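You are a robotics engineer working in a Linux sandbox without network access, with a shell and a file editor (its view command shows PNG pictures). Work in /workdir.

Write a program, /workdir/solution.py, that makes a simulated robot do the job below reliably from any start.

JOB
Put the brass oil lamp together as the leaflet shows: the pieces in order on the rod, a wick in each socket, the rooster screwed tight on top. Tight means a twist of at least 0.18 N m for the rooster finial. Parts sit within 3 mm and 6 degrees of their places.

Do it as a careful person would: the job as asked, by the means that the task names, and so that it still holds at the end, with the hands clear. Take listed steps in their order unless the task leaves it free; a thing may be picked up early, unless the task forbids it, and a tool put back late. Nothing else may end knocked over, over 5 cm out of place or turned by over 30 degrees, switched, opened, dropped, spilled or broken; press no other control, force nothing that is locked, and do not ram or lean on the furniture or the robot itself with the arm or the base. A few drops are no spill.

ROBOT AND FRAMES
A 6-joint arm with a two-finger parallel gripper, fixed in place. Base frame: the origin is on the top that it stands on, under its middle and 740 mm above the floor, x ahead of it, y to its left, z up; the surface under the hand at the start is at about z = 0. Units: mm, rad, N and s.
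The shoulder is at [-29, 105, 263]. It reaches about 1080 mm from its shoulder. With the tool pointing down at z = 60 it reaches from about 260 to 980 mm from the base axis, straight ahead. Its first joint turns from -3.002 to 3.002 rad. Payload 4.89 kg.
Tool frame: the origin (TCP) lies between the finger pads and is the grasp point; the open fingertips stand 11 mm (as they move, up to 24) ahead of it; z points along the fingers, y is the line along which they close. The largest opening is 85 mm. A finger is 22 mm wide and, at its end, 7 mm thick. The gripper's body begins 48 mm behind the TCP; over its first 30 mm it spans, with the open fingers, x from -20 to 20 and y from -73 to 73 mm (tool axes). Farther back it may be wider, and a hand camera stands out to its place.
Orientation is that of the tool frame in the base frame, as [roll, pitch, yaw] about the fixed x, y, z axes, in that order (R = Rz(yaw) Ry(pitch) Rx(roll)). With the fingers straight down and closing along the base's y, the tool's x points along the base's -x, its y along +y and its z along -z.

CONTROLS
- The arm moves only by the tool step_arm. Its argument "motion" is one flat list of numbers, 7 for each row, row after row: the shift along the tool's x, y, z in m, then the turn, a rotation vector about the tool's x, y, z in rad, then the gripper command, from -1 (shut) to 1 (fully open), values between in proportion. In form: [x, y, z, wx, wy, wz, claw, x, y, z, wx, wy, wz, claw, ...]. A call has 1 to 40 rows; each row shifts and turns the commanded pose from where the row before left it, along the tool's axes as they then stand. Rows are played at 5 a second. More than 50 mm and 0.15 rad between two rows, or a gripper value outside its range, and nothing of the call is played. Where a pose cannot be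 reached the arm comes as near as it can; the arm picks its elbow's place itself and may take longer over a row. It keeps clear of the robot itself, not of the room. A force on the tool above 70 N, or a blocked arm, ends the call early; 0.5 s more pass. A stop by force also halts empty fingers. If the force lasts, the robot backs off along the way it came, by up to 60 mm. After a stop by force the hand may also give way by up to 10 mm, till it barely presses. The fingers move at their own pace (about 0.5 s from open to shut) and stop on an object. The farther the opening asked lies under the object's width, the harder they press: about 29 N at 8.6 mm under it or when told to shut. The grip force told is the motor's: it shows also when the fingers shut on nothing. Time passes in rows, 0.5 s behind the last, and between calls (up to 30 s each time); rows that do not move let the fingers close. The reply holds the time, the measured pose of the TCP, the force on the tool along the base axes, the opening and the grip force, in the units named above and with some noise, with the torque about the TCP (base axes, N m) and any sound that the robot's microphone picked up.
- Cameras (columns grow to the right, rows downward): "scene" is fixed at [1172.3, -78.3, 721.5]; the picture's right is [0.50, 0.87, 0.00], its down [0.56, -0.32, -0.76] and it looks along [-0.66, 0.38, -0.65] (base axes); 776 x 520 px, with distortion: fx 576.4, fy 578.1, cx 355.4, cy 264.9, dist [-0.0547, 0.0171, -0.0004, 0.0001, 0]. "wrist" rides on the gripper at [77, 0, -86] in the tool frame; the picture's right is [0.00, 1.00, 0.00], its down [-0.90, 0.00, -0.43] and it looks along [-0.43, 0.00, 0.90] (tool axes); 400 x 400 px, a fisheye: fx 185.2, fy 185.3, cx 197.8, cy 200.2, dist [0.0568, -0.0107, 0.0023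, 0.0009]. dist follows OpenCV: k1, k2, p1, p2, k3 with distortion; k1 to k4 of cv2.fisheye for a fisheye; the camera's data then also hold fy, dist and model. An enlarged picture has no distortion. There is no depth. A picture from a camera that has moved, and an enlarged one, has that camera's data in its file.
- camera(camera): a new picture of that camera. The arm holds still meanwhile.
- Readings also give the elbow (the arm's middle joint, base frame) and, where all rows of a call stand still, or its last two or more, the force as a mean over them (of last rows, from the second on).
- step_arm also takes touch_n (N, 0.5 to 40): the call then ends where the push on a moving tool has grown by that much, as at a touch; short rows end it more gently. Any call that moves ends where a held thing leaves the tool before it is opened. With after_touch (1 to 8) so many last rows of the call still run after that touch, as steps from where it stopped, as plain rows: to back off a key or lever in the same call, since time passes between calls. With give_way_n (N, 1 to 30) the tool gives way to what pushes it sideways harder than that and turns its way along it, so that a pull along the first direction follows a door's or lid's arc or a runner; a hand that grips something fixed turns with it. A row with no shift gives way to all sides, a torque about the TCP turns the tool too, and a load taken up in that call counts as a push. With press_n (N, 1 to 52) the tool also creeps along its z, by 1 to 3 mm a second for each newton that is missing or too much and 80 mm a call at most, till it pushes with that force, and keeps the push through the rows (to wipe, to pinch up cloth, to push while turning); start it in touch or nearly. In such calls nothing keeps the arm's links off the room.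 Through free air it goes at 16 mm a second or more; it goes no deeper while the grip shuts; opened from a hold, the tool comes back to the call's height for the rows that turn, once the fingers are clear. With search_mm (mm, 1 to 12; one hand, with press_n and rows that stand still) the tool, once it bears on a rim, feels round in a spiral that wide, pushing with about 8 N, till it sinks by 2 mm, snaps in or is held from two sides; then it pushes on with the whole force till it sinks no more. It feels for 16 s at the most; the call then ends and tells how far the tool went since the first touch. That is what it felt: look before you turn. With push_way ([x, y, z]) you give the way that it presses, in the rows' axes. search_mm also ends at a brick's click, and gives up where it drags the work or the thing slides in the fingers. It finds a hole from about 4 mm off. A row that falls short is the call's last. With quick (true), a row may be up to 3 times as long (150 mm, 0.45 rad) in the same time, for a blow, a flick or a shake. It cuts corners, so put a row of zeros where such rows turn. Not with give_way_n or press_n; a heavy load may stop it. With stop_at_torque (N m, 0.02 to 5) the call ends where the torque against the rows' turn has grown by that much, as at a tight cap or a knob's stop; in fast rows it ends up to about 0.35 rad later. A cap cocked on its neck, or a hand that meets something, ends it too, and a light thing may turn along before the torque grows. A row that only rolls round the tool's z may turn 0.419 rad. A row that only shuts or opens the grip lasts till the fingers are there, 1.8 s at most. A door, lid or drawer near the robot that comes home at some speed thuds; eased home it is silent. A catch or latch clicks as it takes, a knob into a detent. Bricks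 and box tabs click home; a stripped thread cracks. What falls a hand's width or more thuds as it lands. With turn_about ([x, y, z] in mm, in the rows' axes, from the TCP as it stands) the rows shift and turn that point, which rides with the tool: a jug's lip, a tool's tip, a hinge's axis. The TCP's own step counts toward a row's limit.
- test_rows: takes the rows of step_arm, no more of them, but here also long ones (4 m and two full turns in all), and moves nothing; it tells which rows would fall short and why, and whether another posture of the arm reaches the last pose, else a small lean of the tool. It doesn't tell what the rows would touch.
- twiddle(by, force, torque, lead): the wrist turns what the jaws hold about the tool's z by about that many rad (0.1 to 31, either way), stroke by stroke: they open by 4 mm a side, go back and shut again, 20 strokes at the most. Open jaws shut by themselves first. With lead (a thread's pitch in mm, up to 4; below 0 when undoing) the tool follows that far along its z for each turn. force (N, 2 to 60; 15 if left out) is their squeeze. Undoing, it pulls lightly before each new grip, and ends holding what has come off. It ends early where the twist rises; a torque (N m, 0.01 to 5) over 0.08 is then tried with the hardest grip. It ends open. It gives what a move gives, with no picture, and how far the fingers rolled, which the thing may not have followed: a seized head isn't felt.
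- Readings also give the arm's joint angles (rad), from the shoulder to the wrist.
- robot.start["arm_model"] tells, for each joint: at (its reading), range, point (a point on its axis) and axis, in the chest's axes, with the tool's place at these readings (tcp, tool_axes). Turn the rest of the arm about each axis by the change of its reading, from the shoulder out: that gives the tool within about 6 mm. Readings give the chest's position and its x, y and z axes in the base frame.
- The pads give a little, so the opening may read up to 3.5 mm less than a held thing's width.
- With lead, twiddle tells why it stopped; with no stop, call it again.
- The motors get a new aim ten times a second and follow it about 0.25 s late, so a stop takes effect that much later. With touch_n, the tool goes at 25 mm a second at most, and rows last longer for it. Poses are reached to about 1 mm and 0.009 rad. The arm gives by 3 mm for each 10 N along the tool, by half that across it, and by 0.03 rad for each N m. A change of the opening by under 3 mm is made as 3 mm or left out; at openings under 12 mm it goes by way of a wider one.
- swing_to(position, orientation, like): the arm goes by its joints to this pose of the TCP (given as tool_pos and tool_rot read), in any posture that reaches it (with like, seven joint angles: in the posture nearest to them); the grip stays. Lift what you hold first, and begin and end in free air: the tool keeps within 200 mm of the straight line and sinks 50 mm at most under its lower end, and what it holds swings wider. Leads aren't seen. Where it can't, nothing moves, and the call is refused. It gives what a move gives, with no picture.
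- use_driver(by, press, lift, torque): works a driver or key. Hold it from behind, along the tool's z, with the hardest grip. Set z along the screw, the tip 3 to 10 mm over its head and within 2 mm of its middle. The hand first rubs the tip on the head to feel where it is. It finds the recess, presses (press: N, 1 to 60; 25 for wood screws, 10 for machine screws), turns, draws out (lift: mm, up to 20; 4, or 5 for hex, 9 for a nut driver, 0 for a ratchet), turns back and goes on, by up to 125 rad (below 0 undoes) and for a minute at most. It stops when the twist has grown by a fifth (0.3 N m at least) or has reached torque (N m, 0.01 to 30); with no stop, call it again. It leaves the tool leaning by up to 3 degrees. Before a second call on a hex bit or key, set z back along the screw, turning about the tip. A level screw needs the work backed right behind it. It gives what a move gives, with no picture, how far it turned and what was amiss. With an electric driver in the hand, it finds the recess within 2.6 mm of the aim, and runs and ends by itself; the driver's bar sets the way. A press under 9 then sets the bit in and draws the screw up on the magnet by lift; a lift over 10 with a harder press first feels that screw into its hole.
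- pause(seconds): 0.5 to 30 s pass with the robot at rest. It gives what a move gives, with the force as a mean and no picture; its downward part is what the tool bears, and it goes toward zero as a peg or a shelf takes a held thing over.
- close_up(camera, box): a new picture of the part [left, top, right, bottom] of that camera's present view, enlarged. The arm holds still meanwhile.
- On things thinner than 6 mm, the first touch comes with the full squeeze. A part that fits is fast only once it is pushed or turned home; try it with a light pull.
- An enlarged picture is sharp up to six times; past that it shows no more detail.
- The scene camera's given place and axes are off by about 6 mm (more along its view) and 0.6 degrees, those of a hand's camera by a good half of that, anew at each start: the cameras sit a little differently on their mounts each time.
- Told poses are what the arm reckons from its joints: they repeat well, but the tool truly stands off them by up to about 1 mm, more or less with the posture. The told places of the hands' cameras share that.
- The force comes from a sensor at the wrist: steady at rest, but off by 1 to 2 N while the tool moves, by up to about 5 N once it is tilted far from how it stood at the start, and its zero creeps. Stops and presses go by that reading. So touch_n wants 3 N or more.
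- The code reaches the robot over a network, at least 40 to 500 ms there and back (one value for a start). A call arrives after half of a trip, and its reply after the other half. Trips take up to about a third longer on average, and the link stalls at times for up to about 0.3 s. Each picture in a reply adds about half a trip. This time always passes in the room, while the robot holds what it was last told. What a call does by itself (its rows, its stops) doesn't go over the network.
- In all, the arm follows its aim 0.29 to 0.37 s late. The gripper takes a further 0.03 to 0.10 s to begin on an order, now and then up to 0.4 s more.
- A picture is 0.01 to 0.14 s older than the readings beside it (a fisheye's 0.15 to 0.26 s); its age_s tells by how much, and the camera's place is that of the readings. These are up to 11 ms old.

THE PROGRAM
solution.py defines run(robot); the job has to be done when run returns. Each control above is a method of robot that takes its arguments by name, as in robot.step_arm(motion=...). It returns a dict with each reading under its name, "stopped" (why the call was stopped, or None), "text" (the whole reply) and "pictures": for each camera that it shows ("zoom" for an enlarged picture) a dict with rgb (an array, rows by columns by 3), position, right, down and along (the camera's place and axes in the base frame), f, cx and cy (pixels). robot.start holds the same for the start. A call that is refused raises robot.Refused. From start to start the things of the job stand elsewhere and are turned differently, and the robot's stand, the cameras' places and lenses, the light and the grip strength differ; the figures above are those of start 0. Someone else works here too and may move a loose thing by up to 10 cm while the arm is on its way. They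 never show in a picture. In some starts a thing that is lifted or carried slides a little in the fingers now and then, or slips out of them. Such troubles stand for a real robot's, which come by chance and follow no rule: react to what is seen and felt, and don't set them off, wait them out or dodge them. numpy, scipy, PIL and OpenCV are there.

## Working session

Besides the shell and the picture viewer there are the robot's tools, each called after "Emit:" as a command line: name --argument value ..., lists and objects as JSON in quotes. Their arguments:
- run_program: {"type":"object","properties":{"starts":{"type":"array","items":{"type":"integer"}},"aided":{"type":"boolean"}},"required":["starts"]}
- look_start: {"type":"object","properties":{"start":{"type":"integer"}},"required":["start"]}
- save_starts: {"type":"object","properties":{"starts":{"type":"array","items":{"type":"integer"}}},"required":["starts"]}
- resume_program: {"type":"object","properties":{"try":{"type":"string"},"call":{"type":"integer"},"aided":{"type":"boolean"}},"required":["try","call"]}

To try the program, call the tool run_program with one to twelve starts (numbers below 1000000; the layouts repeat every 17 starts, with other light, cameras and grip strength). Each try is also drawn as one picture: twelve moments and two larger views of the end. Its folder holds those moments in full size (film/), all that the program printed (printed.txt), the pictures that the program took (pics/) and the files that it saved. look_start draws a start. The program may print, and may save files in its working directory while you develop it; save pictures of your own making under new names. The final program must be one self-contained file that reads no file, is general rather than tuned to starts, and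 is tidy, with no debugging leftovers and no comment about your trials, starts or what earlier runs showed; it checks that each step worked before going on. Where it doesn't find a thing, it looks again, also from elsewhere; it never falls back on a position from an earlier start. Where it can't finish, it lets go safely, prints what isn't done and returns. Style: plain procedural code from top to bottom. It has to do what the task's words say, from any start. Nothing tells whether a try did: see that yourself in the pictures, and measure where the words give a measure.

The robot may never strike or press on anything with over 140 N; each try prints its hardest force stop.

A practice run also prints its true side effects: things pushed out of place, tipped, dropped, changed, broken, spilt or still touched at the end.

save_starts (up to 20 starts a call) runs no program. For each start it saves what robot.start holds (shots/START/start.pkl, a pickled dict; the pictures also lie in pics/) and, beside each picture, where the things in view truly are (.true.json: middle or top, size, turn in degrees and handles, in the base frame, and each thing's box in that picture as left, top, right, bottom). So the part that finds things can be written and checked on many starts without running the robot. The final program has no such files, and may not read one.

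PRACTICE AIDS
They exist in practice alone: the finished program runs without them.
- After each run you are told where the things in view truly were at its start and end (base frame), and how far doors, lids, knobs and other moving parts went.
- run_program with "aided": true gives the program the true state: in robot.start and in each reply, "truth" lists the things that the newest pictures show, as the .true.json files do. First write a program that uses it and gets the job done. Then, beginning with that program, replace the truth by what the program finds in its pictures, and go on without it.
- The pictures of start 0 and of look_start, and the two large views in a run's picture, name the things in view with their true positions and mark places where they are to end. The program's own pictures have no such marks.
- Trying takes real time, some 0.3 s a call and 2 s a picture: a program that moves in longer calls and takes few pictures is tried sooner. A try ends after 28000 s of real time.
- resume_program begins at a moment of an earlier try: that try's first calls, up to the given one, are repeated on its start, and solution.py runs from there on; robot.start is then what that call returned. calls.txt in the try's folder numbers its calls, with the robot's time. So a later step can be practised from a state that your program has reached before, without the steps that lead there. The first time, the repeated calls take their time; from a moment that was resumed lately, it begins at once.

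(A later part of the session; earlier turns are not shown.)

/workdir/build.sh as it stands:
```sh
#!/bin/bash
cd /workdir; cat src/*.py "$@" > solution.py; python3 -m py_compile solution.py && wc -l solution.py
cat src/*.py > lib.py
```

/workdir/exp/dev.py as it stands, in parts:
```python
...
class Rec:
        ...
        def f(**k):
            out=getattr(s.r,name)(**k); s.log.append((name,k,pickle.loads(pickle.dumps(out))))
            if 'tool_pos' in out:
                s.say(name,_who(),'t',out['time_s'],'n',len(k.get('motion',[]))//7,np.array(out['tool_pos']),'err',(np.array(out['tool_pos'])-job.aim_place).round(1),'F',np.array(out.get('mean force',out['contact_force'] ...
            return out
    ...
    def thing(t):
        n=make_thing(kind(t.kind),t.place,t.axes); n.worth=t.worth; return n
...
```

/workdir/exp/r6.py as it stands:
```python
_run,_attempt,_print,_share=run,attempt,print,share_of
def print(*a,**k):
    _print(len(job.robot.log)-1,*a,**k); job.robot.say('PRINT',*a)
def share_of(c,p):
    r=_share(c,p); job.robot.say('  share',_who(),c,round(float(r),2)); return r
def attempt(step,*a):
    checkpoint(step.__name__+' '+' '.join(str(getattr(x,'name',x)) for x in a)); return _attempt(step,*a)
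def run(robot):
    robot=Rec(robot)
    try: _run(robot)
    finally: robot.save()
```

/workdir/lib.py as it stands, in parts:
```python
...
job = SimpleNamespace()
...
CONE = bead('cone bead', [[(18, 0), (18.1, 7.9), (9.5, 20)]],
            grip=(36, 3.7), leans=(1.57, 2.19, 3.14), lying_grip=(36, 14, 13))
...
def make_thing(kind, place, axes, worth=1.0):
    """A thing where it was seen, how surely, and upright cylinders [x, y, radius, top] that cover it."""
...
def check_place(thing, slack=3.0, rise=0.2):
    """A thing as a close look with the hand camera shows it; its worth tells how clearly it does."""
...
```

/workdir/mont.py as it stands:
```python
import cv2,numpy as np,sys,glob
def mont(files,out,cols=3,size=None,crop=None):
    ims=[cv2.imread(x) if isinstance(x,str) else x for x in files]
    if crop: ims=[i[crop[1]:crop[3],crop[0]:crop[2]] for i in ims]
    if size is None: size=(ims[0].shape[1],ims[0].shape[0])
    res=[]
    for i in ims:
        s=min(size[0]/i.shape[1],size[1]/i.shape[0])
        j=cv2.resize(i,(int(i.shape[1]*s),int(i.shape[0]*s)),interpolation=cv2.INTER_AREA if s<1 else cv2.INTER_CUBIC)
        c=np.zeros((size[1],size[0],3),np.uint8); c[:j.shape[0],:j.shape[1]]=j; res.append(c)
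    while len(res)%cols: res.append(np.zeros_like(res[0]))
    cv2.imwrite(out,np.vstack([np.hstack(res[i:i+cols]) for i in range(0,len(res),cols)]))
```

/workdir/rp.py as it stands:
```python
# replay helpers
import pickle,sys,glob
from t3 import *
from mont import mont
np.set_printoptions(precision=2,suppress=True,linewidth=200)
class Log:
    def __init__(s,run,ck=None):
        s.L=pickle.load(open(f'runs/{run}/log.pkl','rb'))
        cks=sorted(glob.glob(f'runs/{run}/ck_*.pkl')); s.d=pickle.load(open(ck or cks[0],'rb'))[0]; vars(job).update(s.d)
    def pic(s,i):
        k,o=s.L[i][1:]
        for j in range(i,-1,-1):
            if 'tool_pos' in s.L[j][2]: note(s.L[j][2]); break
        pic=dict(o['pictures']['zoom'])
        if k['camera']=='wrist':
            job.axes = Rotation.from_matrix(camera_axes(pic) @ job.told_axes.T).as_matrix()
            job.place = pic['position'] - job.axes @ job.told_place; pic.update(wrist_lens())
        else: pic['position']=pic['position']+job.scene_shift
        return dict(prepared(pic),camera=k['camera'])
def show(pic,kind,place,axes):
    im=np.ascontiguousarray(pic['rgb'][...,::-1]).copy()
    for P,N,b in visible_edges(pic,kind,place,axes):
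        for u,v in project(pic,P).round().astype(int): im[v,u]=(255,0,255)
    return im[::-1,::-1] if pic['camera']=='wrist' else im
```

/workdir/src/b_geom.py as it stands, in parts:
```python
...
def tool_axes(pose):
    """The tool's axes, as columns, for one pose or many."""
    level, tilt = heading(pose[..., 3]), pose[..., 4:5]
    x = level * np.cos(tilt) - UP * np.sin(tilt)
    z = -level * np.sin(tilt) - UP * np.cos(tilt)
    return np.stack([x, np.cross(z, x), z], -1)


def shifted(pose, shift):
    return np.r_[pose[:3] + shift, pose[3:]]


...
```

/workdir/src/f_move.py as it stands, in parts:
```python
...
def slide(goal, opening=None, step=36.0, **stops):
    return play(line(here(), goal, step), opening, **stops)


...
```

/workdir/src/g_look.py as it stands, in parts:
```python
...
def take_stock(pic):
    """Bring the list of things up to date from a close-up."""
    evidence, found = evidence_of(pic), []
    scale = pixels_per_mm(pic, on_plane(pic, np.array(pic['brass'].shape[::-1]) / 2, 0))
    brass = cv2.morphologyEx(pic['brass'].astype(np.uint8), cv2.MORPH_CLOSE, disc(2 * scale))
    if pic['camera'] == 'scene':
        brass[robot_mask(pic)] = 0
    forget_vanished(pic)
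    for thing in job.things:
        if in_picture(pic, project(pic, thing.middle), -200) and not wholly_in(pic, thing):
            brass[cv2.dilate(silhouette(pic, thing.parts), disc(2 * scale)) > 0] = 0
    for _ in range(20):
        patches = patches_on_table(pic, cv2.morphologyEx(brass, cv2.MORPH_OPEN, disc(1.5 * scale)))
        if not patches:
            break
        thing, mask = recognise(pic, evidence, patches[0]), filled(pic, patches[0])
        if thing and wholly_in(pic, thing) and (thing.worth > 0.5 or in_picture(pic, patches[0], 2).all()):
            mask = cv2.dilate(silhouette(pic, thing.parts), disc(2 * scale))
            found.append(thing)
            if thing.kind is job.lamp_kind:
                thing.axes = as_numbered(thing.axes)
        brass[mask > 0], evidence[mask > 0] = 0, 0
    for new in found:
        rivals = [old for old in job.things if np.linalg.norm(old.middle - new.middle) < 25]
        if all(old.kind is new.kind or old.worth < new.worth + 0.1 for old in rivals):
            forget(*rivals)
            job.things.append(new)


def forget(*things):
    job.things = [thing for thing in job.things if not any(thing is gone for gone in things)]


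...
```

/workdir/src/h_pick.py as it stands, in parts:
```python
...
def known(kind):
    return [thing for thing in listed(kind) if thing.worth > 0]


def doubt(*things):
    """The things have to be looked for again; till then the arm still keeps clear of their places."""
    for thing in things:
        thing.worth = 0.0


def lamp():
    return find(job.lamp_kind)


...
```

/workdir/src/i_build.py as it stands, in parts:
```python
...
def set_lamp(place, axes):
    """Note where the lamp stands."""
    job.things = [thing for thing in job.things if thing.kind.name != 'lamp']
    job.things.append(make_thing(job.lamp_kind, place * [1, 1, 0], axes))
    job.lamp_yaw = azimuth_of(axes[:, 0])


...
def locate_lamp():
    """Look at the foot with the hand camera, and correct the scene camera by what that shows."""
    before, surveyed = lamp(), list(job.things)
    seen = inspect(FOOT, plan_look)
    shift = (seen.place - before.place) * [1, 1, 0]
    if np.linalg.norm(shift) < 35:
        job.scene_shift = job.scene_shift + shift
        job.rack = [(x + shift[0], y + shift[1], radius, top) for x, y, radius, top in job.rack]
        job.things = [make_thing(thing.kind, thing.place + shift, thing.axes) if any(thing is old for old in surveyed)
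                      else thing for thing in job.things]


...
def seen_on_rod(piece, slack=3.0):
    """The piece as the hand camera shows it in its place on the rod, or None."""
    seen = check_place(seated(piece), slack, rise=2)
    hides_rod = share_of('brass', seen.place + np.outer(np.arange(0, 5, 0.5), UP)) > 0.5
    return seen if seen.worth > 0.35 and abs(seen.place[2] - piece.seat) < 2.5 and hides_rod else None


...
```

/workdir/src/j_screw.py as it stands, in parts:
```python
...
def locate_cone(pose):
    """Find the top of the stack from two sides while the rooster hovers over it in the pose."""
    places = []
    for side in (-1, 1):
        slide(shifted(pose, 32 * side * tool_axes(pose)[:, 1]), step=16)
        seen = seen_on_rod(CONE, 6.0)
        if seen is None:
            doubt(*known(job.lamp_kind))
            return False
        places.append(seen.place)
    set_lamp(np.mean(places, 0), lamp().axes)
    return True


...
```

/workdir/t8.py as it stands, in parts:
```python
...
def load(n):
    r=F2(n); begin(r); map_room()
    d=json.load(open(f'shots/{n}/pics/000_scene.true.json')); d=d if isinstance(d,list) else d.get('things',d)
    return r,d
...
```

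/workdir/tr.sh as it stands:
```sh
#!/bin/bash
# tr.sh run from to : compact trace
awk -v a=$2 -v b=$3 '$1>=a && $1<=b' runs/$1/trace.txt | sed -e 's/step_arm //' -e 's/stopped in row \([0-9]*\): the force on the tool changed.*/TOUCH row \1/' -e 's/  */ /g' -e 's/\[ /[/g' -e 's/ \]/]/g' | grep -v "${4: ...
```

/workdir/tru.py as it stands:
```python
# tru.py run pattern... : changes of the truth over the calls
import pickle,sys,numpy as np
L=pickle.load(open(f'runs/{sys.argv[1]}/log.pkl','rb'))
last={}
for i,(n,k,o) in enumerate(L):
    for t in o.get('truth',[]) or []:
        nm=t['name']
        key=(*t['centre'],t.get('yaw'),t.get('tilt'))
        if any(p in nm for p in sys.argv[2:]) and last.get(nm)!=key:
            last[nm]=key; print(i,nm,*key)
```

```bash
cd /workdir && python3 - <<'EOF'
def sub(path, old, new, n=1):
    s=open(path).read(); assert s.count(old)>=1, (path, old); s=s.replace(old,new) if n==0 else s.replace(old,new,n); open(path,'w').write(s)
sub('src/g_look.py', """    for new in found:
        rivals = [old for old in job.things if np.linalg.norm(old.middle - new.middle) < 25]
        if all(old.kind is new.kind or old.worth < new.worth + 0.1 for old in rivals):
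            forget(*rivals)
            job.things.append(new)
""", """    for thing in found:
        enter(thing)


def enter(new):
    \"\"\"Put a thing on the list in place of what was thought to be there, unless that was seen better.\"\"\"
    rivals = [old for old in job.things if np.linalg.norm(old.middle - new.middle) < 25
              or old.kind is new.kind and not old.worth and np.linalg.norm(old.middle - new.middle) < 130]
    if all(old.kind is new.kind or old.worth < new.worth + 0.1 for old in rivals):
        forget(*rivals)
        job.things.append(new)
""")
sub('src/i_build.py', """        job.things = [make_thing(thing.kind, thing.place + shift, thing.axes) if any(thing is old for old in surveyed)
                      else thing for thing in job.things]
""", """        job.things = [make_thing(thing.kind, thing.place + shift, thing.axes, thing.worth)
                      if any(thing is old for old in surveyed) else thing for thing in job.things]
""")
sub('src/j_screw.py', """    places = []
    for side in (-1, 1):
        slide(shifted(pose, 32 * side * tool_axes(pose)[:, 1]), step=16)
        seen = seen_on_rod(CONE, 6.0)
        if seen is None:
            doubt(*known(job.lamp_kind))
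            return False
        places.append(seen.place)
    set_lamp(np.mean(places, 0), lamp().axes)
    return True
""", """    places = []
    for side in (-1, 1):
        slide(shifted(pose, 32 * side * tool_axes(pose)[:, 1]), step=16)
        seen = seen_on_rod(CONE, 3.0 if places else 6.0)
        if seen:
            places.append(seen.place)
            set_lamp(np.mean(places, 0), lamp().axes)
    if len(places) < 2:
        doubt(lamp())
    return len(places) == 2
""")
EOF
./build.sh exp/dev.py exp/r6.py; ls runs | tail -8; ls runs/023* | head -20; (time python3 t7.py 0 1 2 3 4 5 6 7 8) > /tmp/t7a.txt 2>&1 & cd /workdir; (time python3 t7.py 9 10 11 12 13 14 15 16) > /tmp/t7b.txt 2>&1; wait; cat /tmp/t7a.txt /tmp/t7b.txt
```

```text
1746 solution.py
020_start16
021_start10
022_start10
023_start0
023_start1
023_start15
023_start2
024_start15
runs/023_start0:
calls.txt
ck_0000.pkl
ck_0017.pkl
ck_0047.pkl
ck_0076.pkl
ck_0105.pkl
ck_0130.pkl
ck_0154.pkl
ck_0180.pkl
ck_0205.pkl
ck_0229.pkl
ck_0258.pkl
ck_0288.pkl
ck_0318.pkl
ck_0348.pkl
ck_0395.pkl
ck_0439.pkl
ck_0453.pkl
film
0 [] room 28 shift [0. 0. 0.] 0.3s|tall 35|flat 28|large 33|w 29>26|w 33>26|w 34>27|w 34>28|w 35>27|ball 32|waisted 32|small 34|cone 32|rooster 31|-32/32(0.0)|spin 74
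1 [] room 32 shift [0. 0. 0.] 0.3s|tall 34|flat 33|large 33|w 22>26|w 34>26|w 32>27|w 31>28|w 32>27|ball 33|waisted 33|small 33|cone 32|rooster 32|-32/33(0.0)|spin 73
2 [] room 28 shift [0. 0. 0.] 0.4s|tall 33|flat 30|large 33|w 33>27|w 25>24|w 32>25|w 34>28|w 35>28|ball 32|waisted 31|small 34|cone 32|rooster 31|-11/31(0.0)|spin 75
3 [] room 31 shift [0. 0. 0.] 0.4s|tall 33|flat 32|large 33|w 21>24|w 32>24|w 31>26|w 35>25|w 35>26|ball 30|waisted 32|small 33|cone 32|rooster -13/31(0.0)|32|spin 73
4 [] room 13 shift [0. 0. 0.] 1.7s|tall 36|flat 34|large 33|w 12/15<wall pose4 ball31 at [599.   7. 137.] tilt -0.04>>26|w 31>26|w 32>26|w 34>28|w 34>27|ball 33|waisted 31|small 34|cone 17|rooster -12/32(0.0)|-500/31(0.0)|spin 73
5 [] room 30 shift [0. 0. 0.] 0.3s|tall 34|flat 33|large 33|w 33>24|w 32>26|w 32>27|w 34>27|w 35>24|ball 27|waisted 31|small 34|cone 32|rooster 30|-33/25(-0.48)|spin 60
6 [] room 33 shift [0. 0. 0.] 0.3s|tall 34|flat 32|large 33|w 31>27|w 26>26|w 30>25|w 34>27|w 35>28|ball 33|waisted 33|small 32|cone 34|rooster 33|-500/33(0.0)|spin 74
7 [] room 10 shift [0. 0. 0.] 0.4s|tall 33|flat 33|large 33|w 32>27|w 35>28|w 34>27|w 33>25|w 32>26|ball 32|waisted 33|small 34|cone 33|rooster -81/11<thing pose4 ballA10 at [516. 357. 254.] tilt -0.32>|-31/18<wall pose4 ballA25 at [529. 507. 172.] tilt -0.16>|spin 73
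8 [] room 31 shift [0. 0. 0.] 0.4s|tall 32|flat 33|large 32|w 29>26|w 31>26|w 24>26|w 32>25|w 34>28|ball 32|waisted 32|small 34|cone 32|rooster -500/31(-0.12)|-76/32(0.0)|spin 69

real	0m47.578s
user	0m46.919s
sys	0m0.192s
9 [] room 31 shift [0. 0. 0.] 0.3s|tall 35|flat 33|large 33|w 33>28|w 20>28|w 34>27|w 32>24|w 32>24|ball 32|waisted 34|small 34|cone 33|rooster 31|33|spin 73
10 [] room -17 shift [-40.   0.   0.] 7.8s|tall 34|flat 29|large 34|w 32>26|w 30>23|w 35>27|w 24>28|w 30>28|ball 34|waisted 31|small 13/6<thing pose4 ballA9 at [ 767. -306.  187.] tilt 0.64>|cone 33|rooster -500/29(-0.24)|-50/31(-0.08)|spin 67
11 [] room 26 shift [0. 0. 0.] 0.4s|tall 34|flat 34|large 33|w 31>16|w 35>19|w 35>27|w 30>24|w 31>26|ball 33|waisted 33|small 34|cone 32|rooster -500/27(0.16)|-61/30(0.12)|spin 45
12 [] room 31 shift [0. 0. 0.] 0.4s|tall 35|flat 31|large 33|w 26>26|w 32>26|w 32>27|w 34>28|w 35>27|ball 32|waisted 31|small 33|cone 33|rooster 31|32|spin 74
13 [] room 31 shift [0. 0. 0.] 0.4s|tall 33|flat 33|large 33|w 32>26|w 33>27|w 35>28|w 33>27|w 35>26|ball 33|waisted 34|small 34|cone 32|rooster 31|31|spin 75
14 [] room 24 shift [0. 0. 0.] 0.4s|tall 33|flat 33|large 33|w 31>26|w 32>26|w 33>25|w 28>27|w 32>28|ball 32|waisted 33|small 24|cone 31|rooster -38/26(-0.4)|30|spin 70
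15 [] room 27 shift [0. 0. 0.] 0.4s|tall 33|flat 32|large 33|w 31>28|w 33>27|w 29>27|w 29>24|w 33>26|ball 27|waisted 31|small 34|cone 33|rooster -21/28(0.16)|32|spin 75
16 [] room 32 shift [0. 0. 0.] 0.4s|tall 36|flat 34|large 33|w 32>26|w 26>26|w 33>27|w 35>28|w 35>27|ball 33|waisted 33|small 33|cone 32|rooster -500/34(0.0)|-25/32(0.0)|spin 72

real	0m48.765s
user	0m48.179s
sys	0m0.205s
```

```bash
cd /workdir && python3 - <<'EOF'
def sub(path, old, new, n=1):
    s=open(path).read(); assert s.count(old)>=1, (path, old); s=s.replace(old,new) if n==0 else s.replace(old,new,n); open(path,'w').write(s)
sub('src/j_screw.py', """    if len(places) < 2:
        doubt(lamp())
    return len(places) == 2
""", """    if not places:
        doubt(lamp())
    return bool(places)
""")
EOF
./build.sh exp/dev.py exp/r6.py; grep -n "seen_on_rod" runs/023_start2/trace.txt | tail -30 | cut -c1-200; python3 tru.py 023_start2 foot | tail -3
```

```text
1746 solution.py
472:323   fit check_place<seen_on_rod small dish [457.76 348.27 185.87] d [ 0.39  0.03 -0.13] turn [ 0.  0. -9.] share 0.48
473:323   fit check_place<seen_on_rod small dish [458.58 348.57 185.65] d [ 1.22  0.33 -0.35] turn [ 0.   0.  -0.6] share 0.45
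474:323   fit check_place<seen_on_rod small dish [457.45 348.03 186.12] d [ 0.09 -0.21  0.12] turn [ 0.   0.  -2.1] share 0.43
475:323   share seen_on_rod<set_on_stack brass 1.0
539:369   fit check_place<seen_on_rod cone bead [457.56 349.18 208.51] d [-0.33  0.17 -0.49] turn [0. 0. 0.] share 0.61
540:369   share seen_on_rod<set_on_stack brass 1.0
614:424   fit check_place<seen_on_rod cone bead [460.07 349.31 209.87] d [ 4.86 -0.25  0.87] turn [0. 0. 0.] share 0.58
615:424   share seen_on_rod<locate_cone brass 1.0
617:426   fit check_place<seen_on_rod cone bead [455.32 349.85 209.84] d [0.11 0.28 0.84] turn [0. 0. 0.] share 0.16
618:426   share seen_on_rod<locate_cone brass 0.1
633:433   fit check_place<seen_on_rod cone bead [460.04 349.12 209.52] d [ 4.89 -0.48  0.52] turn [0. 0. 0.] share 0.57
634:433   share seen_on_rod<locate_cone brass 1.0
636:435   fit check_place<seen_on_rod cone bead [456.01 350.14 211.  ] d [0.87 0.54 2.  ] turn [0. 0. 0.] share 0.16
637:435   share seen_on_rod<locate_cone brass 0.0
652:442   fit check_place<seen_on_rod cone bead [460.13 349.33 209.17] d [ 5.   -0.28  0.17] turn [0. 0. 0.] share 0.56
653:442   share seen_on_rod<locate_cone brass 1.0
655:444   fit check_place<seen_on_rod cone bead [456.83 350.5  206.91] d [ 1.7   0.89 -2.09] turn [0. 0. 0.] share 0.21
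656:444   share seen_on_rod<locate_cone brass 1.0
732:499   fit check_place<seen_on_rod cone bead [460.13 351.05 209.05] d [ 5.2  -0.46  0.05] turn [0. 0. 0.] share 0.58
733:499   share seen_on_rod<locate_cone brass 1.0
735:501   fit check_place<seen_on_rod cone bead [454.78 351.49 209.54] d [-0.15 -0.02  0.54] turn [0. 0. 0.] share 0.13
736:501   share seen_on_rod<locate_cone brass 0.1
751:508   fit check_place<seen_on_rod cone bead [460.22 350.89 209.19] d [ 4.72 -0.35  0.19] turn [0. 0. 0.] share 0.59
752:508   share seen_on_rod<locate_cone brass 1.0
754:510   fit check_place<seen_on_rod cone bead [459.26 351.56 215.56] d [3.76 0.32 6.56] turn [0. 0. 0.] share 0.19
755:510   share seen_on_rod<locate_cone brass 0.8
763:517   fit check_place<seen_on_rod cone bead [460.13 351.21 209.18] d [ 4.66 -0.05  0.18] turn [0. 0. 0.] share 0.59
764:517   share seen_on_rod<locate_cone brass 1.0
766:519   fit check_place<seen_on_rod cone bead [459.16 351.57 215.21] d [3.69 0.31 6.21] turn [0. 0. 0.] share 0.19
767:519   share seen_on_rod<locate_cone brass 0.8
0 oil lamp foot 460.0 349.0 119.0 -17.0 0
73 oil lamp foot 459.0 349.0 119.0 -17.0 0
451 oil lamp foot 459.0 351.0 119.0 -17.0 0
```

```bash
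cd /workdir && cat > /tmp/q.py <<'EOF'
import sys; sys.path.insert(0,'/workdir')
from rp import *
import lib as S
L=Log('023_start2','runs/023_start2/'+sorted(f for f in __import__('os').listdir('runs/023_start2') if f.startswith('ck'))[-1])
for i,g in ((424,(455.2,349.5)),(426,(455.2,349.5)),(435,(455.2,349.6)),(501,(455,351.5)),(510,(455.5,351.2)),(510,(466,348)),(510,(459,358))):
    pic=L.pic(i); S.close_up=lambda *a:pic
    t=time.time(); r=S.check_place(make_thing(CONE,np.r_[g,CONE.seat],np.eye(3)),6.0,2); print(i,r.place,r.worth,time.time()-t)
EOF
python3 /tmp/q.py
```

```text
424 [460.07 349.3  209.85] 0.5831979077853995 0.08959746360778809
426 [460.21 349.55 209.39] 0.5546969544485613 0.0856015682220459
435 [460.38 349.44 209.84] 0.5579944724389525 0.07912683486938477
501 [460.39 351.29 209.71] 0.514429325069929 0.07864069938659668
510 [460.18 351.51 209.29] 0.545309994809813 0.09742259979248047
510 [470.4  341.36 210.82] 0.18426748017507305 0.11203551292419434
510 [460.18 351.52 209.29] 0.5463871741594376 0.10302877426147461
```

Emit:
run_program --starts '[2,15,5,6,7,8,9,11]' --aided true

```text
start 2: the program ran to its end; ended at 1195 s after 554 calls; force stops 0; side effects: none; picture: runs/025_start2/film.png
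truly, at the start (base frame, mm): oil lamp foot middle [460.0, 349.0, 119.0], turned -17.0 degrees; tall baluster middle [563.0, 102.0, 24.0], turned 107.0 degrees; flat lamp collar middle [615.0, 553.0, 7.0], turned 21.0 degrees; large oil dish middle [247.0, 332.0, 14.0], turned 6.0 degrees; ball bead middle [363.0, 79.0, 13.0], turned -50.0 degrees; waisted baluster middle [686.0, 538.0, 16.0], turned 175.0 degrees; small oil dish middle [920.0, 457.0, 12.0], turned 152.0 degrees; cone bead middle [375.0, 150.0, 10.0], turned -72.0 degrees; lamp wick middle [532.0, 514.0, 18.0], turned 144.0 degrees; lamp wick middle [510.0, 156.0, 18.0], turned -160.0 degrees; lamp wick middle [748.0, 318.0, 18.0], turned 165.0 degrees; lamp wick middle [655.0, 482.0, 18.0], turned 31.0 degrees; lamp wick middle [613.0, 107.0, 18.0], turned -63.0 degrees; rooster finial middle [498.0, 215.0, 10.0], turned 74.0 degrees
truly, at the end (base frame, mm): oil lamp foot middle [460.0, 350.0, 119.0], turned -18.0 degrees; tall baluster middle [460.0, 350.0, 64.0], turned 152.0 degrees; large oil dish middle [455.0, 349.0, 114.0], turned -73.0 degrees; ball bead middle [460.0, 349.0, 141.0], turned -109.0 degrees; waisted baluster middle [460.0, 350.0, 170.0], turned 63.0 degrees; small oil dish middle [462.0, 353.0, 197.0], turned 144.0 degrees; cone bead middle [460.0, 350.0, 219.0], turned -143.0 degrees; lamp wick middle [501.0, 337.0, 123.0], turned 125.0 degrees; lamp wick middle [460.0, 308.0, 123.0], turned 29.0 degrees; lamp wick middle [486.0, 384.0, 123.0], turned 18.0 degrees; lamp wick middle [420.0, 338.0, 123.0], turned -32.0 degrees; lamp wick middle [436.0, 386.0, 123.0], turned -128.0 degrees; rooster finial middle [461.0, 349.0, 261.0], turned 123.0 degrees
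241 Trouble: the ball bead is not between the open fingers.
404 Trouble: the rooster has slipped out of the fingers.
554 The lamp is assembled and the rooster is tight.

start 15: the program crashed; ended at 616 s after 369 calls; force stops 0; side effects: lamp bowl is still touched; picture: runs/025_start15/film.png
truly, at the start (base frame, mm): oil lamp foot middle [311.0, -459.0, 119.0], turned 91.0 degrees; tall baluster middle [97.0, -395.0, 24.0], turned -8.0 degrees; flat lamp collar middle [246.0, -609.0, 7.0], turned -168.0 degrees; large oil dish middle [337.0, -179.0, 14.0], turned 109.0 degrees; ball bead middle [178.0, -412.0, 13.0], turned -52.0 degrees; waisted baluster middle [443.0, -476.0, 16.0], turned -101.0 degrees; small oil dish middle [279.0, -800.0, 12.0], turned -136.0 degrees; cone bead middle [149.0, -630.0, 10.0], turned -19.0 degrees; lamp wick middle [477.0, -416.0, 18.0], turned 149.0 degrees; lamp wick middle [105.0, -694.0, 18.0], turned 92.0 degrees; lamp wick middle [363.0, -361.0, 18.0], turned 135.0 degrees; lamp wick middle [595.0, -581.0, 18.0], turned 74.0 degrees; lamp wick middle [366.0, -709.0, 18.0], turned -149.0 degrees; rooster finial middle [41.0, -673.0, 10.0], turned -81.0 degrees; lamp leaflet middle [542.0, -174.0, 133.0], turned -89.0 degrees; wick rack middle [420.0, -700.0, 7.0], turned -90.0 degrees
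truly, at the end (base frame, mm): oil lamp foot middle [311.0, -459.0, 119.0], turned 91.0 degrees; tall baluster middle [310.0, -459.0, 64.0], turned 88.0 degrees; large oil dish middle [311.0, -464.0, 115.0], turned -1.0 degrees; ball bead middle [310.0, -459.0, 141.0], turned -138.0 degrees; waisted baluster middle [310.0, -458.0, 170.0], turned 51.0 degrees; small oil dish middle [308.0, -457.0, 198.0], turned -137.0 degrees; cone bead middle [149.0, -630.0, 10.0], turned -19.0 degrees; lamp wick middle [310.0, -501.0, 123.0], turned 134.0 degrees; lamp wick middle [286.0, -423.0, 123.0], turned -113.0 degrees; lamp wick middle [351.0, -472.0, 123.0], turned 44.0 degrees; lamp wick middle [270.0, -471.0, 123.0], turned 43.0 degrees; lamp wick middle [336.0, -424.0, 123.0], turned -98.0 degrees; rooster finial middle [41.0, -673.0, 10.0], turned -81.0 degrees; wick rack middle [420.0, -700.0, 7.0], turned -90.0 degrees; lamp leaflet middle [542.0, -174.0, 133.0], turned -89.0 degrees
29 Trouble: the tall baluster has slipped out of the fingers.
Traceback (most recent call last):
  File "solution.py", line 1745, in run
    try: _run(robot)
         ~~~~^^^^^^^
  File "solution.py", line 1686, in run
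    if not attempt(*step):
           ~~~~~~~^^^^^^^
  File "solution.py", line 1742, in attempt
    checkpoint(step.__name__+' '+' '.join(str(getattr(x,'name',x)) for x in a)); return _attempt(step,*a)
                                                                                        ~~~~~~~~^^^^^^^^^
  File "solution.py", line 1653, in attempt
    step(*arguments)
    ~~~~^^^^^^^^^^^^
  File "solution.py", line 1402, in mount
    line_up_spouts(seen)
    ~~~~~~~~~~~~~~^^^^^^
  File "solution.py", line 1387, in line_up_spouts
    grasp(seen, grip_poses(seen, azimuth, SMALL_DISH.tilts[0]), grip_width(seen) + 16)
    ~~~~~^^^^^^^^^^^^^^^^^^^^^^^^^^^^^^^^^^^^^^^^^^^^^^^^^^^^^^^^^^^^^^^^^^^^^^^^^^^^^
  File "solution.py", line 1096, in grasp
    job.taken_tilt = poses[-1, 4]
                     ~~~~~^^^^^^^
TypeError: list indices must be integers or slices, not tuple

start 5: the program ran to its end; ended at 1039 s after 484 calls; force stops 0; side effects: none; picture: runs/025_start5/film.png
truly, at the start (base frame, mm): oil lamp foot middle [258.0, -525.0, 119.0], turned -74.0 degrees; tall baluster middle [231.0, -394.0, 24.0], turned -108.0 degrees; flat lamp collar middle [108.0, -677.0, 7.0], turned -4.0 degrees; large oil dish middle [368.0, -166.0, 14.0], turned 116.0 degrees; ball bead middle [143.0, -299.0, 13.0], turned 17.0 degrees; waisted baluster middle [496.0, -536.0, 16.0], turned -57.0 degrees; small oil dish middle [195.0, -797.0, 12.0], turned 158.0 degrees; cone bead middle [133.0, -361.0, 10.0], turned 154.0 degrees; lamp wick middle [594.0, -708.0, 18.0], turned -71.0 degrees; lamp wick middle [484.0, -700.0, 18.0], turned -23.0 degrees; lamp wick middle [292.0, -691.0, 18.0], turned -166.0 degrees; lamp wick middle [493.0,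 -818.0, 18.0], turned 10.0 degrees; lamp wick middle [389.0, -899.0, 18.0], turned 164.0 degrees; rooster finial middle [45.0, -577.0, 10.0], turned 2.0 degrees
truly, at the end (base frame, mm): oil lamp foot middle [259.0, -526.0, 119.0], turned -76.0 degrees; tall baluster middle [259.0, -526.0, 64.0], turned -70.0 degrees; large oil dish middle [261.0, -521.0, 114.0], turned 155.0 degrees; ball bead middle [259.0, -526.0, 141.0], turned -165.0 degrees; waisted baluster middle [259.0, -526.0, 170.0], turned 134.0 degrees; small oil dish middle [262.0, -527.0, 197.0], turned 80.0 degrees; cone bead middle [259.0, -526.0, 219.0], turned -112.0 degrees; lamp wick middle [228.0, -497.0, 123.0], turned -45.0 degrees; lamp wick middle [221.0, -547.0, 123.0], turned -16.0 degrees; lamp wick middle [302.0, -532.0, 123.0], turned -33.0 degrees; lamp wick middle [278.0, -487.0, 123.0], turned -93.0 degrees; lamp wick middle [266.0, -568.0, 123.0], turned -38.0 degrees; rooster finial middle [261.0, -526.0, 261.0], turned -173.0 degrees; lamp leaflet middle [588.0, -190.0, 133.0], turned -90.0 degrees
90 Trouble: the large dish is not between the open fingers.
484 The lamp is assembled and the rooster is tight.

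start 6: the program ran to its end; ended at 1176 s after 509 calls; force stops 0; side effects: none; picture: runs/025_start6/film.png
truly, at the start (base frame, mm): oil lamp foot middle [163.0, 554.0, 119.0], turned -33.0 degrees; tall baluster middle [172.0, 385.0, 24.0], turned -82.0 degrees; flat lamp collar middle [314.0, 746.0, 7.0], turned -117.0 degrees; large oil dish middle [-1.0, 363.0, 14.0], turned 39.0 degrees; ball bead middle [241.0, 449.0, 13.0], turned -151.0 degrees; waisted baluster middle [336.0, 662.0, 16.0], turned 35.0 degrees; small oil dish middle [85.0, 887.0, 12.0], turned -44.0 degrees; cone bead middle [368.0, 501.0, 10.0], turned -130.0 degrees; lamp wick middle [266.0, 511.0, 18.0], turned 160.0 degrees; lamp wick middle [118.0, 658.0, 18.0], turned 61.0 degrees; lamp wick middle [-11.0, 532.0, 18.0], turned -79.0 degrees; lamp wick middle [53.0, 650.0, 18.0], turned 156.0 degrees; lamp wick middle [320.0, 905.0, 18.0], turned -165.0 degrees; rooster finial middle [538.0, 724.0, 10.0], turned -79.0 degrees
truly, at the end (base frame, mm): oil lamp foot middle [164.0, 551.0, 119.0], turned -35.0 degrees; large oil dish middle [169.0, 551.0, 114.0], turned 86.0 degrees; ball bead middle [164.0, 552.0, 141.0], turned 157.0 degrees; small oil dish middle [165.0, 548.0, 197.0], turned 14.0 degrees; cone bead middle [164.0, 552.0, 219.0], turned -117.0 degrees; lamp wick middle [180.0, 591.0, 123.0], turned -81.0 degrees; lamp wick middle [207.0, 548.0, 123.0], turned -1.0 degrees; lamp wick middle [175.0, 509.0, 123.0], turned -131.0 degrees; rooster finial middle [166.0, 551.0, 261.0], turned 162.0 degrees
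358 Trouble: the rooster is not between the open fingers.
372 Trouble: the rooster is not between the open fingers.
386 Trouble: the rooster is not between the open fingers.
400 Trouble: the rooster is not between the open fingers.
509 The lamp is assembled and the rooster is tight.

start 7: the program ran to its end; ended at 1083 s after 509 calls; force stops 0; side effects: none; picture: runs/025_start7/film.png
truly, at the start (base frame, mm): oil lamp foot middle [568.0, 282.0, 119.0], turned 165.0 degrees; tall baluster middle [668.0, 74.0, 24.0], turned -153.0 degrees; flat lamp collar middle [449.0, 105.0, 7.0], turned -67.0 degrees; large oil dish middle [238.0, 269.0, 14.0], turned 152.0 degrees; ball bead middle [388.0, -5.0, 13.0], turned 141.0 degrees; waisted baluster middle [791.0, 203.0, 16.0], turned -72.0 degrees; small oil dish middle [932.0, 346.0, 12.0], turned -123.0 degrees; cone bead middle [450.0, 307.0, 10.0], turned -97.0 degrees; lamp wick middle [671.0, 128.0, 18.0], turned 155.0 degrees; lamp wick middle [916.0, 258.0, 18.0], turned -4.0 degrees; lamp wick middle [520.0, 89.0, 18.0], turned 173.0 degrees; lamp wick middle [701.0, 155.0, 18.0], turned -89.0 degrees; lamp wick middle [823.0, 142.0, 18.0], turned 88.0 degrees; rooster finial middle [560.0, 473.0, 10.0], turned -138.0 degrees
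truly, at the end (base frame, mm): oil lamp foot middle [567.0, 282.0, 119.0], turned 164.0 degrees; tall baluster middle [567.0, 282.0, 64.0], turned 142.0 degrees; large oil dish middle [571.0, 279.0, 114.0], turned 54.0 degrees; ball bead middle [567.0, 282.0, 141.0], turned -105.0 degrees; waisted baluster middle [567.0, 282.0, 170.0], turned -79.0 degrees; small oil dish middle [566.0, 286.0, 197.0], turned -162.0 degrees; cone bead middle [567.0, 282.0, 219.0], turned -39.0 degrees; lamp wick middle [524.0, 282.0, 123.0], turned 125.0 degrees; lamp wick middle [554.0, 241.0, 123.0], turned -8.0 degrees; lamp wick middle [554.0, 323.0, 123.0], turned 100.0 degrees; lamp wick middle [601.0, 308.0, 123.0], turned 86.0 degrees; lamp wick middle [602.0, 257.0, 123.0], turned -68.0 degrees; rooster finial middle [567.0, 283.0, 261.0], turned -69.0 degrees; lamp leaflet middle [274.0, 525.0, 133.0], turned 3.0 degrees
509 The lamp is assembled and the rooster is tight.

start 8: the program ran to its end; ended at 1103 s after 498 calls; force stops 0; side effects: none; picture: runs/025_start8/film.png
truly, at the start (base frame, mm): oil lamp foot middle [295.0, -544.0, 119.0], turned -168.0 degrees; tall baluster middle [23.0, -329.0, 24.0], turned 29.0 degrees; flat lamp collar middle [82.0, -739.0, 7.0], turned -110.0 degrees; large oil dish middle [243.0, -202.0, 14.0], turned 156.0 degrees; ball bead middle [50.0, -628.0, 13.0], turned -53.0 degrees; waisted baluster middle [98.0, -560.0, 16.0], turned -146.0 degrees; small oil dish middle [242.0, -925.0, 12.0], turned -102.0 degrees; cone bead middle [240.0, -365.0, 10.0], turned -98.0 degrees; lamp wick middle [167.0, -583.0, 18.0], turned 63.0 degrees; lamp wick middle [143.0, -405.0, 18.0], turned -176.0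 degrees; lamp wick middle [244.0, -734.0, 18.0], turned -49.0 degrees; lamp wick middle [213.0, -679.0, 18.0], turned -145.0 degrees; lamp wick middle [257.0, -689.0, 18.0], turned -155.0 degrees; rooster finial middle [456.0, -715.0, 10.0], turned 22.0 degrees
truly, at the end (base frame, mm): oil lamp foot middle [295.0, -544.0, 119.0], turned -169.0 degrees; tall baluster middle [296.0, -544.0, 64.0], turned 132.0 degrees; large oil dish middle [292.0, -540.0, 114.0], turned -137.0 degrees; ball bead middle [295.0, -544.0, 141.0], turned 6.0 degrees; waisted baluster middle [295.0, -544.0, 170.0], turned -96.0 degrees; small oil dish middle [293.0, -542.0, 197.0], turned -138.0 degrees; cone bead middle [295.0, -544.0, 219.0], turned -6.0 degrees; lamp wick middle [301.0, -587.0, 123.0], turned 91.0 degrees; lamp wick middle [267.0, -513.0, 123.0], turned -72.0 degrees; lamp wick middle [257.0, -562.0, 123.0], turned -24.0 degrees; lamp wick middle [338.0, -552.0, 123.0], turned 36.0 degrees; rooster finial middle [297.0, -543.0, 261.0], turned -166.0 degrees; lamp leaflet middle [499.0, -384.0, 133.0], turned -91.0 degrees
341 Trouble: the cone bead has slipped out of the fingers.
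498 The lamp is assembled and the rooster is tight.

start 9: the program ran to its end; ended at 1099 s after 542 calls; force stops 0; side effects: none; picture: runs/025_start9/film.png
truly, at the start (base frame, mm): oil lamp foot middle [522.0, 368.0, 119.0], turned -168.0 degrees; tall baluster middle [460.0, 176.0, 24.0], turned 72.0 degrees; flat lamp collar middle [693.0, 322.0, 7.0], turned -56.0 degrees; large oil dish middle [256.0, 279.0, 14.0], turned 69.0 degrees; ball bead middle [293.0, 431.0, 13.0], turned 2.0 degrees; waisted baluster middle [701.0, -11.0, 16.0], turned 108.0 degrees; small oil dish middle [832.0, 289.0, 12.0], turned -116.0 degrees; cone bead middle [418.0, 94.0, 10.0], turned 27.0 degrees; lamp wick middle [605.0, 185.0, 18.0], turned 83.0 degrees; lamp wick middle [640.0, 448.0, 18.0], turned -160.0 degrees; lamp wick middle [551.0, 240.0, 18.0], turned -105.0 degrees; lamp wick middle [631.0, 501.0, 18.0], turned 123.0 degrees; lamp wick middle [781.0, 474.0, 18.0], turned 145.0 degrees; rooster finial middle [615.0, 98.0, 10.0], turned 60.0 degrees; lamp leaflet middle [278.0, 590.0, 133.0], turned 0.0 degrees
truly, at the end (base frame, mm): oil lamp foot middle [521.0, 367.0, 119.0], turned -169.0 degrees; tall baluster middle [520.0, 367.0, 64.0], turned 28.0 degrees; large oil dish middle [518.0, 362.0, 114.0], turned -27.0 degrees; ball bead middle [520.0, 367.0, 141.0], turned -59.0 degrees; waisted baluster middle [520.0, 367.0, 170.0], turned -29.0 degrees; small oil dish middle [517.0, 368.0, 197.0], turned -100.0 degrees; cone bead middle [520.0, 367.0, 219.0], turned 138.0 degrees; lamp wick middle [551.0, 337.0, 123.0], turned 138.0 degrees; lamp wick middle [514.0, 410.0, 123.0], turned -40.0 degrees; lamp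 wick middle [559.0, 387.0, 123.0], turned -25.0 degrees; lamp wick middle [479.0, 374.0, 123.0], turned -35.0 degrees; lamp wick middle [501.0, 329.0, 123.0], turned 116.0 degrees; rooster finial middle [521.0, 366.0, 261.0], turned 123.0 degrees; lamp leaflet middle [278.0, 590.0, 133.0], turned 0.0 degrees
275 Trouble: the waisted baluster has slipped out of the fingers.
315 Trouble: the waisted baluster has slipped out of the fingers.
542 The lamp is assembled and the rooster is tight.

start 11: the program ran to its end; ended at 138 s after 74 calls; force stops 0; side effects: none; picture: runs/025_start11/film.png
truly, at the start (base frame, mm): oil lamp foot middle [344.0, 181.0, 119.0], turned -172.0 degrees; tall baluster middle [415.0, 335.0, 24.0], turned 116.0 degrees; flat lamp collar middle [796.0, 126.0, 7.0], turned -65.0 degrees; large oil dish middle [170.0, 370.0, 14.0], turned -54.0 degrees; ball bead middle [311.0, 383.0, 13.0], turned -46.0 degrees; waisted baluster middle [727.0, 542.0, 16.0], turned 147.0 degrees; small oil dish middle [858.0, 308.0, 12.0], turned 92.0 degrees; cone bead middle [569.0, 303.0, 10.0], turned -71.0 degrees; lamp wick middle [706.0, 368.0, 18.0], turned 10.0 degrees; lamp wick middle [726.0, 478.0, 18.0], turned 101.0 degrees; lamp wick middle [639.0, 67.0, 18.0], turned -82.0 degrees; lamp wick middle [681.0, 276.0, 18.0], turned -151.0 degrees; lamp wick middle [605.0, 256.0, 18.0], turned 175.0 degrees; rooster finial middle [483.0, 141.0, 10.0], turned 75.0 degrees; lamp leaflet middle [213.0, 595.0, 133.0], turned 0.0 degrees
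truly, at the end (base frame, mm): oil lamp foot middle [345.0, 177.0, 119.0], turned -171.0 degrees; tall baluster middle [345.0, 177.0, 64.0], turned 88.0 degrees; flat lamp collar middle [725.0, 178.0, 7.0], turned -71.0 degrees; large oil dish middle [170.0, 370.0, 14.0], turned -54.0 degrees; ball bead middle [311.0, 383.0, 13.0], turned -46.0 degrees; waisted baluster middle [727.0, 542.0, 16.0], turned 147.0 degrees; small oil dish middle [858.0, 308.0, 12.0], turned 92.0 degrees; cone bead middle [569.0, 303.0, 10.0], turned -71.0 degrees; lamp wick middle [706.0, 368.0, 18.0], turned 10.0 degrees; lamp wick middle [726.0, 478.0, 18.0], turned 101.0 degrees; lamp wick middle [639.0, 67.0, 18.0], turned -82.0 degrees; lamp wick middle [681.0, 276.0, 18.0], turned -151.0 degrees; lamp wick middle [605.0, 256.0, 18.0], turned 175.0 degrees; rooster finial middle [483.0, 141.0, 10.0], turned 75.0 degrees
57 Trouble: the flat collar is not between the open fingers.
60 Trouble: the arm did not get where it was sent (None).
62 Trouble: the arm did not get where it was sent (None).
64 Trouble: the arm did not get where it was sent (None).
66 Trouble: the arm did not get where it was sent (None).
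68 Trouble: the arm did not get where it was sent (None).
70 Trouble: the arm did not get where it was sent (None).
72 Trouble: the arm did not get where it was sent (None).
74 Not done: put the flat collar on the rod; put the large dish on the rod; stand a wick in socket 1; stand a wick in socket 2; stand a wick in socket 3; stand a wick in socket 4; stand a wick in socket 5; put the ball bead on the rod; put the waisted baluster on the rod; put the small dish on the rod; put the cone bead on the rod; start the rooster on the thread; screw the rooster down; turn the rooster tight; take the hand away.
```

```bash
cd /workdir; grep -c leant runs/025_*/trace.txt; ./tr.sh 025_start11 46 64 "" 260; python3 - <<'EOF'
import pickle
L=pickle.load(open('runs/025_start11/log.pkl','rb'))
for i in (59,60,61,62): print(i,L[i][2]['text'][:900]); print()
EOF
```

```text
runs/025_start11/trace.txt:0
runs/025_start15/trace.txt:0
runs/025_start2/trace.txt:0
runs/025_start5/trace.txt:0
runs/025_start6/trace.txt:0
runs/025_start7/trace.txt:0
runs/025_start8/trace.txt:0
runs/025_start9/trace.txt:0
46 grip<let_go t 74.1 n 2 [348.2 167.4 106.2] err [0. 0.1 0.] F [0.1 -0.8 0.5] T [-0.01 0. 0.] w 32.8 
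47 let_go<lower t 76.1 n 6 [358. 141.2 141.3] err [0.1 0.2 -0.] F [-0.2 -0.8 0.4] T [0.03 0.02 -0.02] w 32.8 
48 fit check_place<seen_on_rod tall baluster [344.19 176.86 38.27] d [-0.02 -1.28 -1.73] turn [0. 0. 0.] share 0.63
48 share seen_on_rod<set_on_stack brass 1.0
48 CHECKPOINT mount flat collar
49 travel<inspect t 81.1 n 20 [788.5 121.1 143.7] err [0. 0.5 -1.6] F [-1.3 -0.6 1.6] T [0.06 -0.11 0.08] w 62.0 
50 rec wrist flat collar [794. 125.7 6.4] 0.77
51 travel<grasp t 82.9 n 3 [787.7 126.4 143.5] err [-0.1 0.7 -1.9] F [-1.7 -0.1 1.4] T [0. -0.12 0.02] w 62.0 
52 grasp<pick_up t 87.5 n 5 [787.1 126.7 58.5] err [-0.7 1. -1.9] F [-1.7 0. 1.9] T [0.01 -0.04 0.03] w 62.0 
53 settle<grasp t 89.4 n 3 [787. 126.7 39.5] err [-0.8 1. -1.9] F [-1.5 -0.1 2.] T [0.03 -0.03 0.06] w 62.0 
54 settle<grasp t 90.8 n 3 [788. 126.3 32.9] err [-0.7 1.8 -1.6] F [-1.4 -0. 2.1] T [0.01 0.02 0.05] w 62.0 
55 settle<grasp t 92.2 n 3 [787.5 125.2 27.4] err [-0.9 1.4 -1.9] F [-1.4 -0.2 2.1] T [0.02 -0.05 0.03] w 62.0 
56 settle<grasp t 93.5 n 3 [787.8 125.4 25.5] err [-0.8 1.2 -1.8] F [-1.7 0.1 1.8] T [0.01 -0.07 0.02] w 62.0 
57 fit check_place<grasp flat collar [791.92 126.22 -0.16] d [-2.12 0.56 -0.07] turn [0. 0. 0.] share 0.14
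57 fit check_place<grasp flat collar [797.32 126.02 -0.06] d [0.29 0.37 0.02] turn [0. 0. 0.] share 0.12
57 fit check_place<grasp flat collar [796.08 128.67 -0.09] d [0.54 0.42 -0.] turn [0. 0. 0.] share 0.17
57 fit check_place<grasp flat collar [791.62 128.65 -0.1] d [-0.91 0.4 -0.01] turn [0. 0. 0.] share 0.15
57 fit check_place<grasp flat collar [790.49 125.81 -0.1] d [-0.54 0.16 -0.01] turn [0. 0. 0.] share 0.17
57 fit check_place<grasp flat collar [792.28 123.54 -0.11] d [-0.25 0.48 -0.02] turn [0. 0. 0.] share 0.16
57 fit check_place<grasp flat collar [794.82 122.8 -0.08] d [-0.71 -0.26 0.01] turn [0. 0. 0.] share 0.15
57 PRINT Trouble: the flat collar is not between the open fingers.
58 recover<attempt t 97.3 n 9 [787.6 125.4 85.5] err [0.3 0. 0.3] F [-1.4 -0.1 1.1] T [0. -0.13 0.02] w 62.0 
59 travel<inspect t 108.7 n 40 [-304.7 468.9 144.4] err [0.9 1.4 -1.1] F [1.2 -0.3 -0.6] T [0.02 0.2 -0.03] w 62.0 
60 travel<inspect t 111.1 n 13 [-504.7 340.3 145.] err [80.1 91.2 -0.5] F [0.2 -0.4 -0.6] T [0.04 0.09 -0.07] w 62.0 
60 PRINT Trouble: the arm did not get where it was sent (None).
61 recover<attempt t 114.6 n 9 [-505.4 340.9 205.3] err [-0.7 0.6 0.3] F [0.3 -0.2 -1.2] T [-0.05 0.16 -0.03] w 62.0 
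62 travel<inspect t 115.7 n 6 [-510.9 335.5 201.] err [73.9 86.4 55.5] F [0.4 -0.2 -0.6] T [0.01 0.1 -0.04] w 62.0 
62 PRINT Trouble: the arm did not get where it was sent (None).
63 recover<attempt t 119.2 n 9 [-510.7 335.4 261.5] err [0.2 -0.1 0.5] F [0. -0.2 -1.4] T [-0.02 0.11 -0.03] w 62.0 
64 travel<inspect t 120.2 n 7 [-515.7 330.6 254.3] err [69.1 81.5 108.8] F [0.4 -0.2 -0.9] T [0. 0.12 -0.03] w 62.0 
64 PRINT Trouble: the arm did not get where it was sent (None).
59 time_s: 108.7
tool_pos: [-304.7, 468.9, 144.4]
tool_rot: [-3.14, 0.655, -0.188]
contact_force: [1.2, -0.3, -0.6]
wrist_torque: [0.02, 0.2, -0.03]
gripper_width: 62.0
finger_force: 0.0
joint angles: [1.759, 0.438, 0.0, 2.175, 2.889, 0.969, -1.108]
elbow: [19.1, 175.9, 647.9]
joints allow a turn about the tool's z of: [4.014, -1.92]
chest position: [-0.0, -0.0, 263.0]
chest axes: [[1.0, 0.0, 0.0], [0.0, 1.0, 0.0], [0.0, 0.0, 1.0]]

60 time_s: 111.1
tool_pos: [-504.7, 340.3, 145.0]
tool_rot: [-3.138, 0.66, 0.178]
contact_force: [0.2, -0.4, -0.6]
wrist_torque: [0.04, 0.09, -0.07]
gripper_width: 62.0
finger_force: 0.0
joint angles: [2.18, 0.545, 0.0, 1.988, 2.85, 0.981, -1.042]
elbow: [-72.1, 177.1, 626.9]
out of reach, approached as far as the arm can: row 8 (row 8: the arm would meet the robot's body; short by 17.0 mm and 0.017 rad)
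joints allow a turn about the tool's z of: [4.014, -1.92]
chest position: [-0.0, -0.0, 263.0]
chest axes: [[1.0, 0.0001, 0.0], [-0.0001, 1.0, 0.0], [0.0, 0.0, 1.0]]

61 time_s: 114.6
tool_pos: [-505.4, 340.9, 205.3]
tool_rot: [3.14, 0.654, 0.174]
contact_force: [0.3, 0.1, -1.4]
mean force: [0.31, -0.21, -1.2]
wrist_torque: [-0.05, 0.16, -0.03]
gripper_width: 62.0
finger_force: 0.1
joint angles: [2.182, 0.426, 0.0, 1.953, 2.691, 0.984, -1.04]
elbow: [-46.0, 140.0, 649.9]
joints allow a turn about the tool's z of: [4.014, -1.92]
chest position: [-0.0, -0.0, 263.0]
chest axes: [[1.0, 0.0, 0.0], [0.0, 1.0, 0.0], [0.0, 0.0, 1.0]]

62 time_s: 115.7
tool_pos: [-510.9, 335.5, 201.0]
tool_rot: [3.138, 0.655, 0.183]
contact_force: [0.4, -0.2, -0.6]
wrist_torque: [0.01, 0.1, -0.04]
gripper_width: 62.0
finger_force: 0.0
joint angles: [2.194, 0.438, 0.0, 1.951, 2.702, 0.986, -1.035]
elbow: [-51.1, 141.8, 648.0]
out of reach, approached as far as the arm can: row 1 (row 1: the arm would meet the robot's body; short by 25.0 mm and 0.035 rad)
joints allow a turn about the tool's z of: [4.014, -1.92]
chest position: [-0.0, -0.0, 263.0]
chest axes: [[1.0, 0.0, 0.0], [0.0, 1.0, 0.0], [0.0, 0.0, 1.0]]
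```

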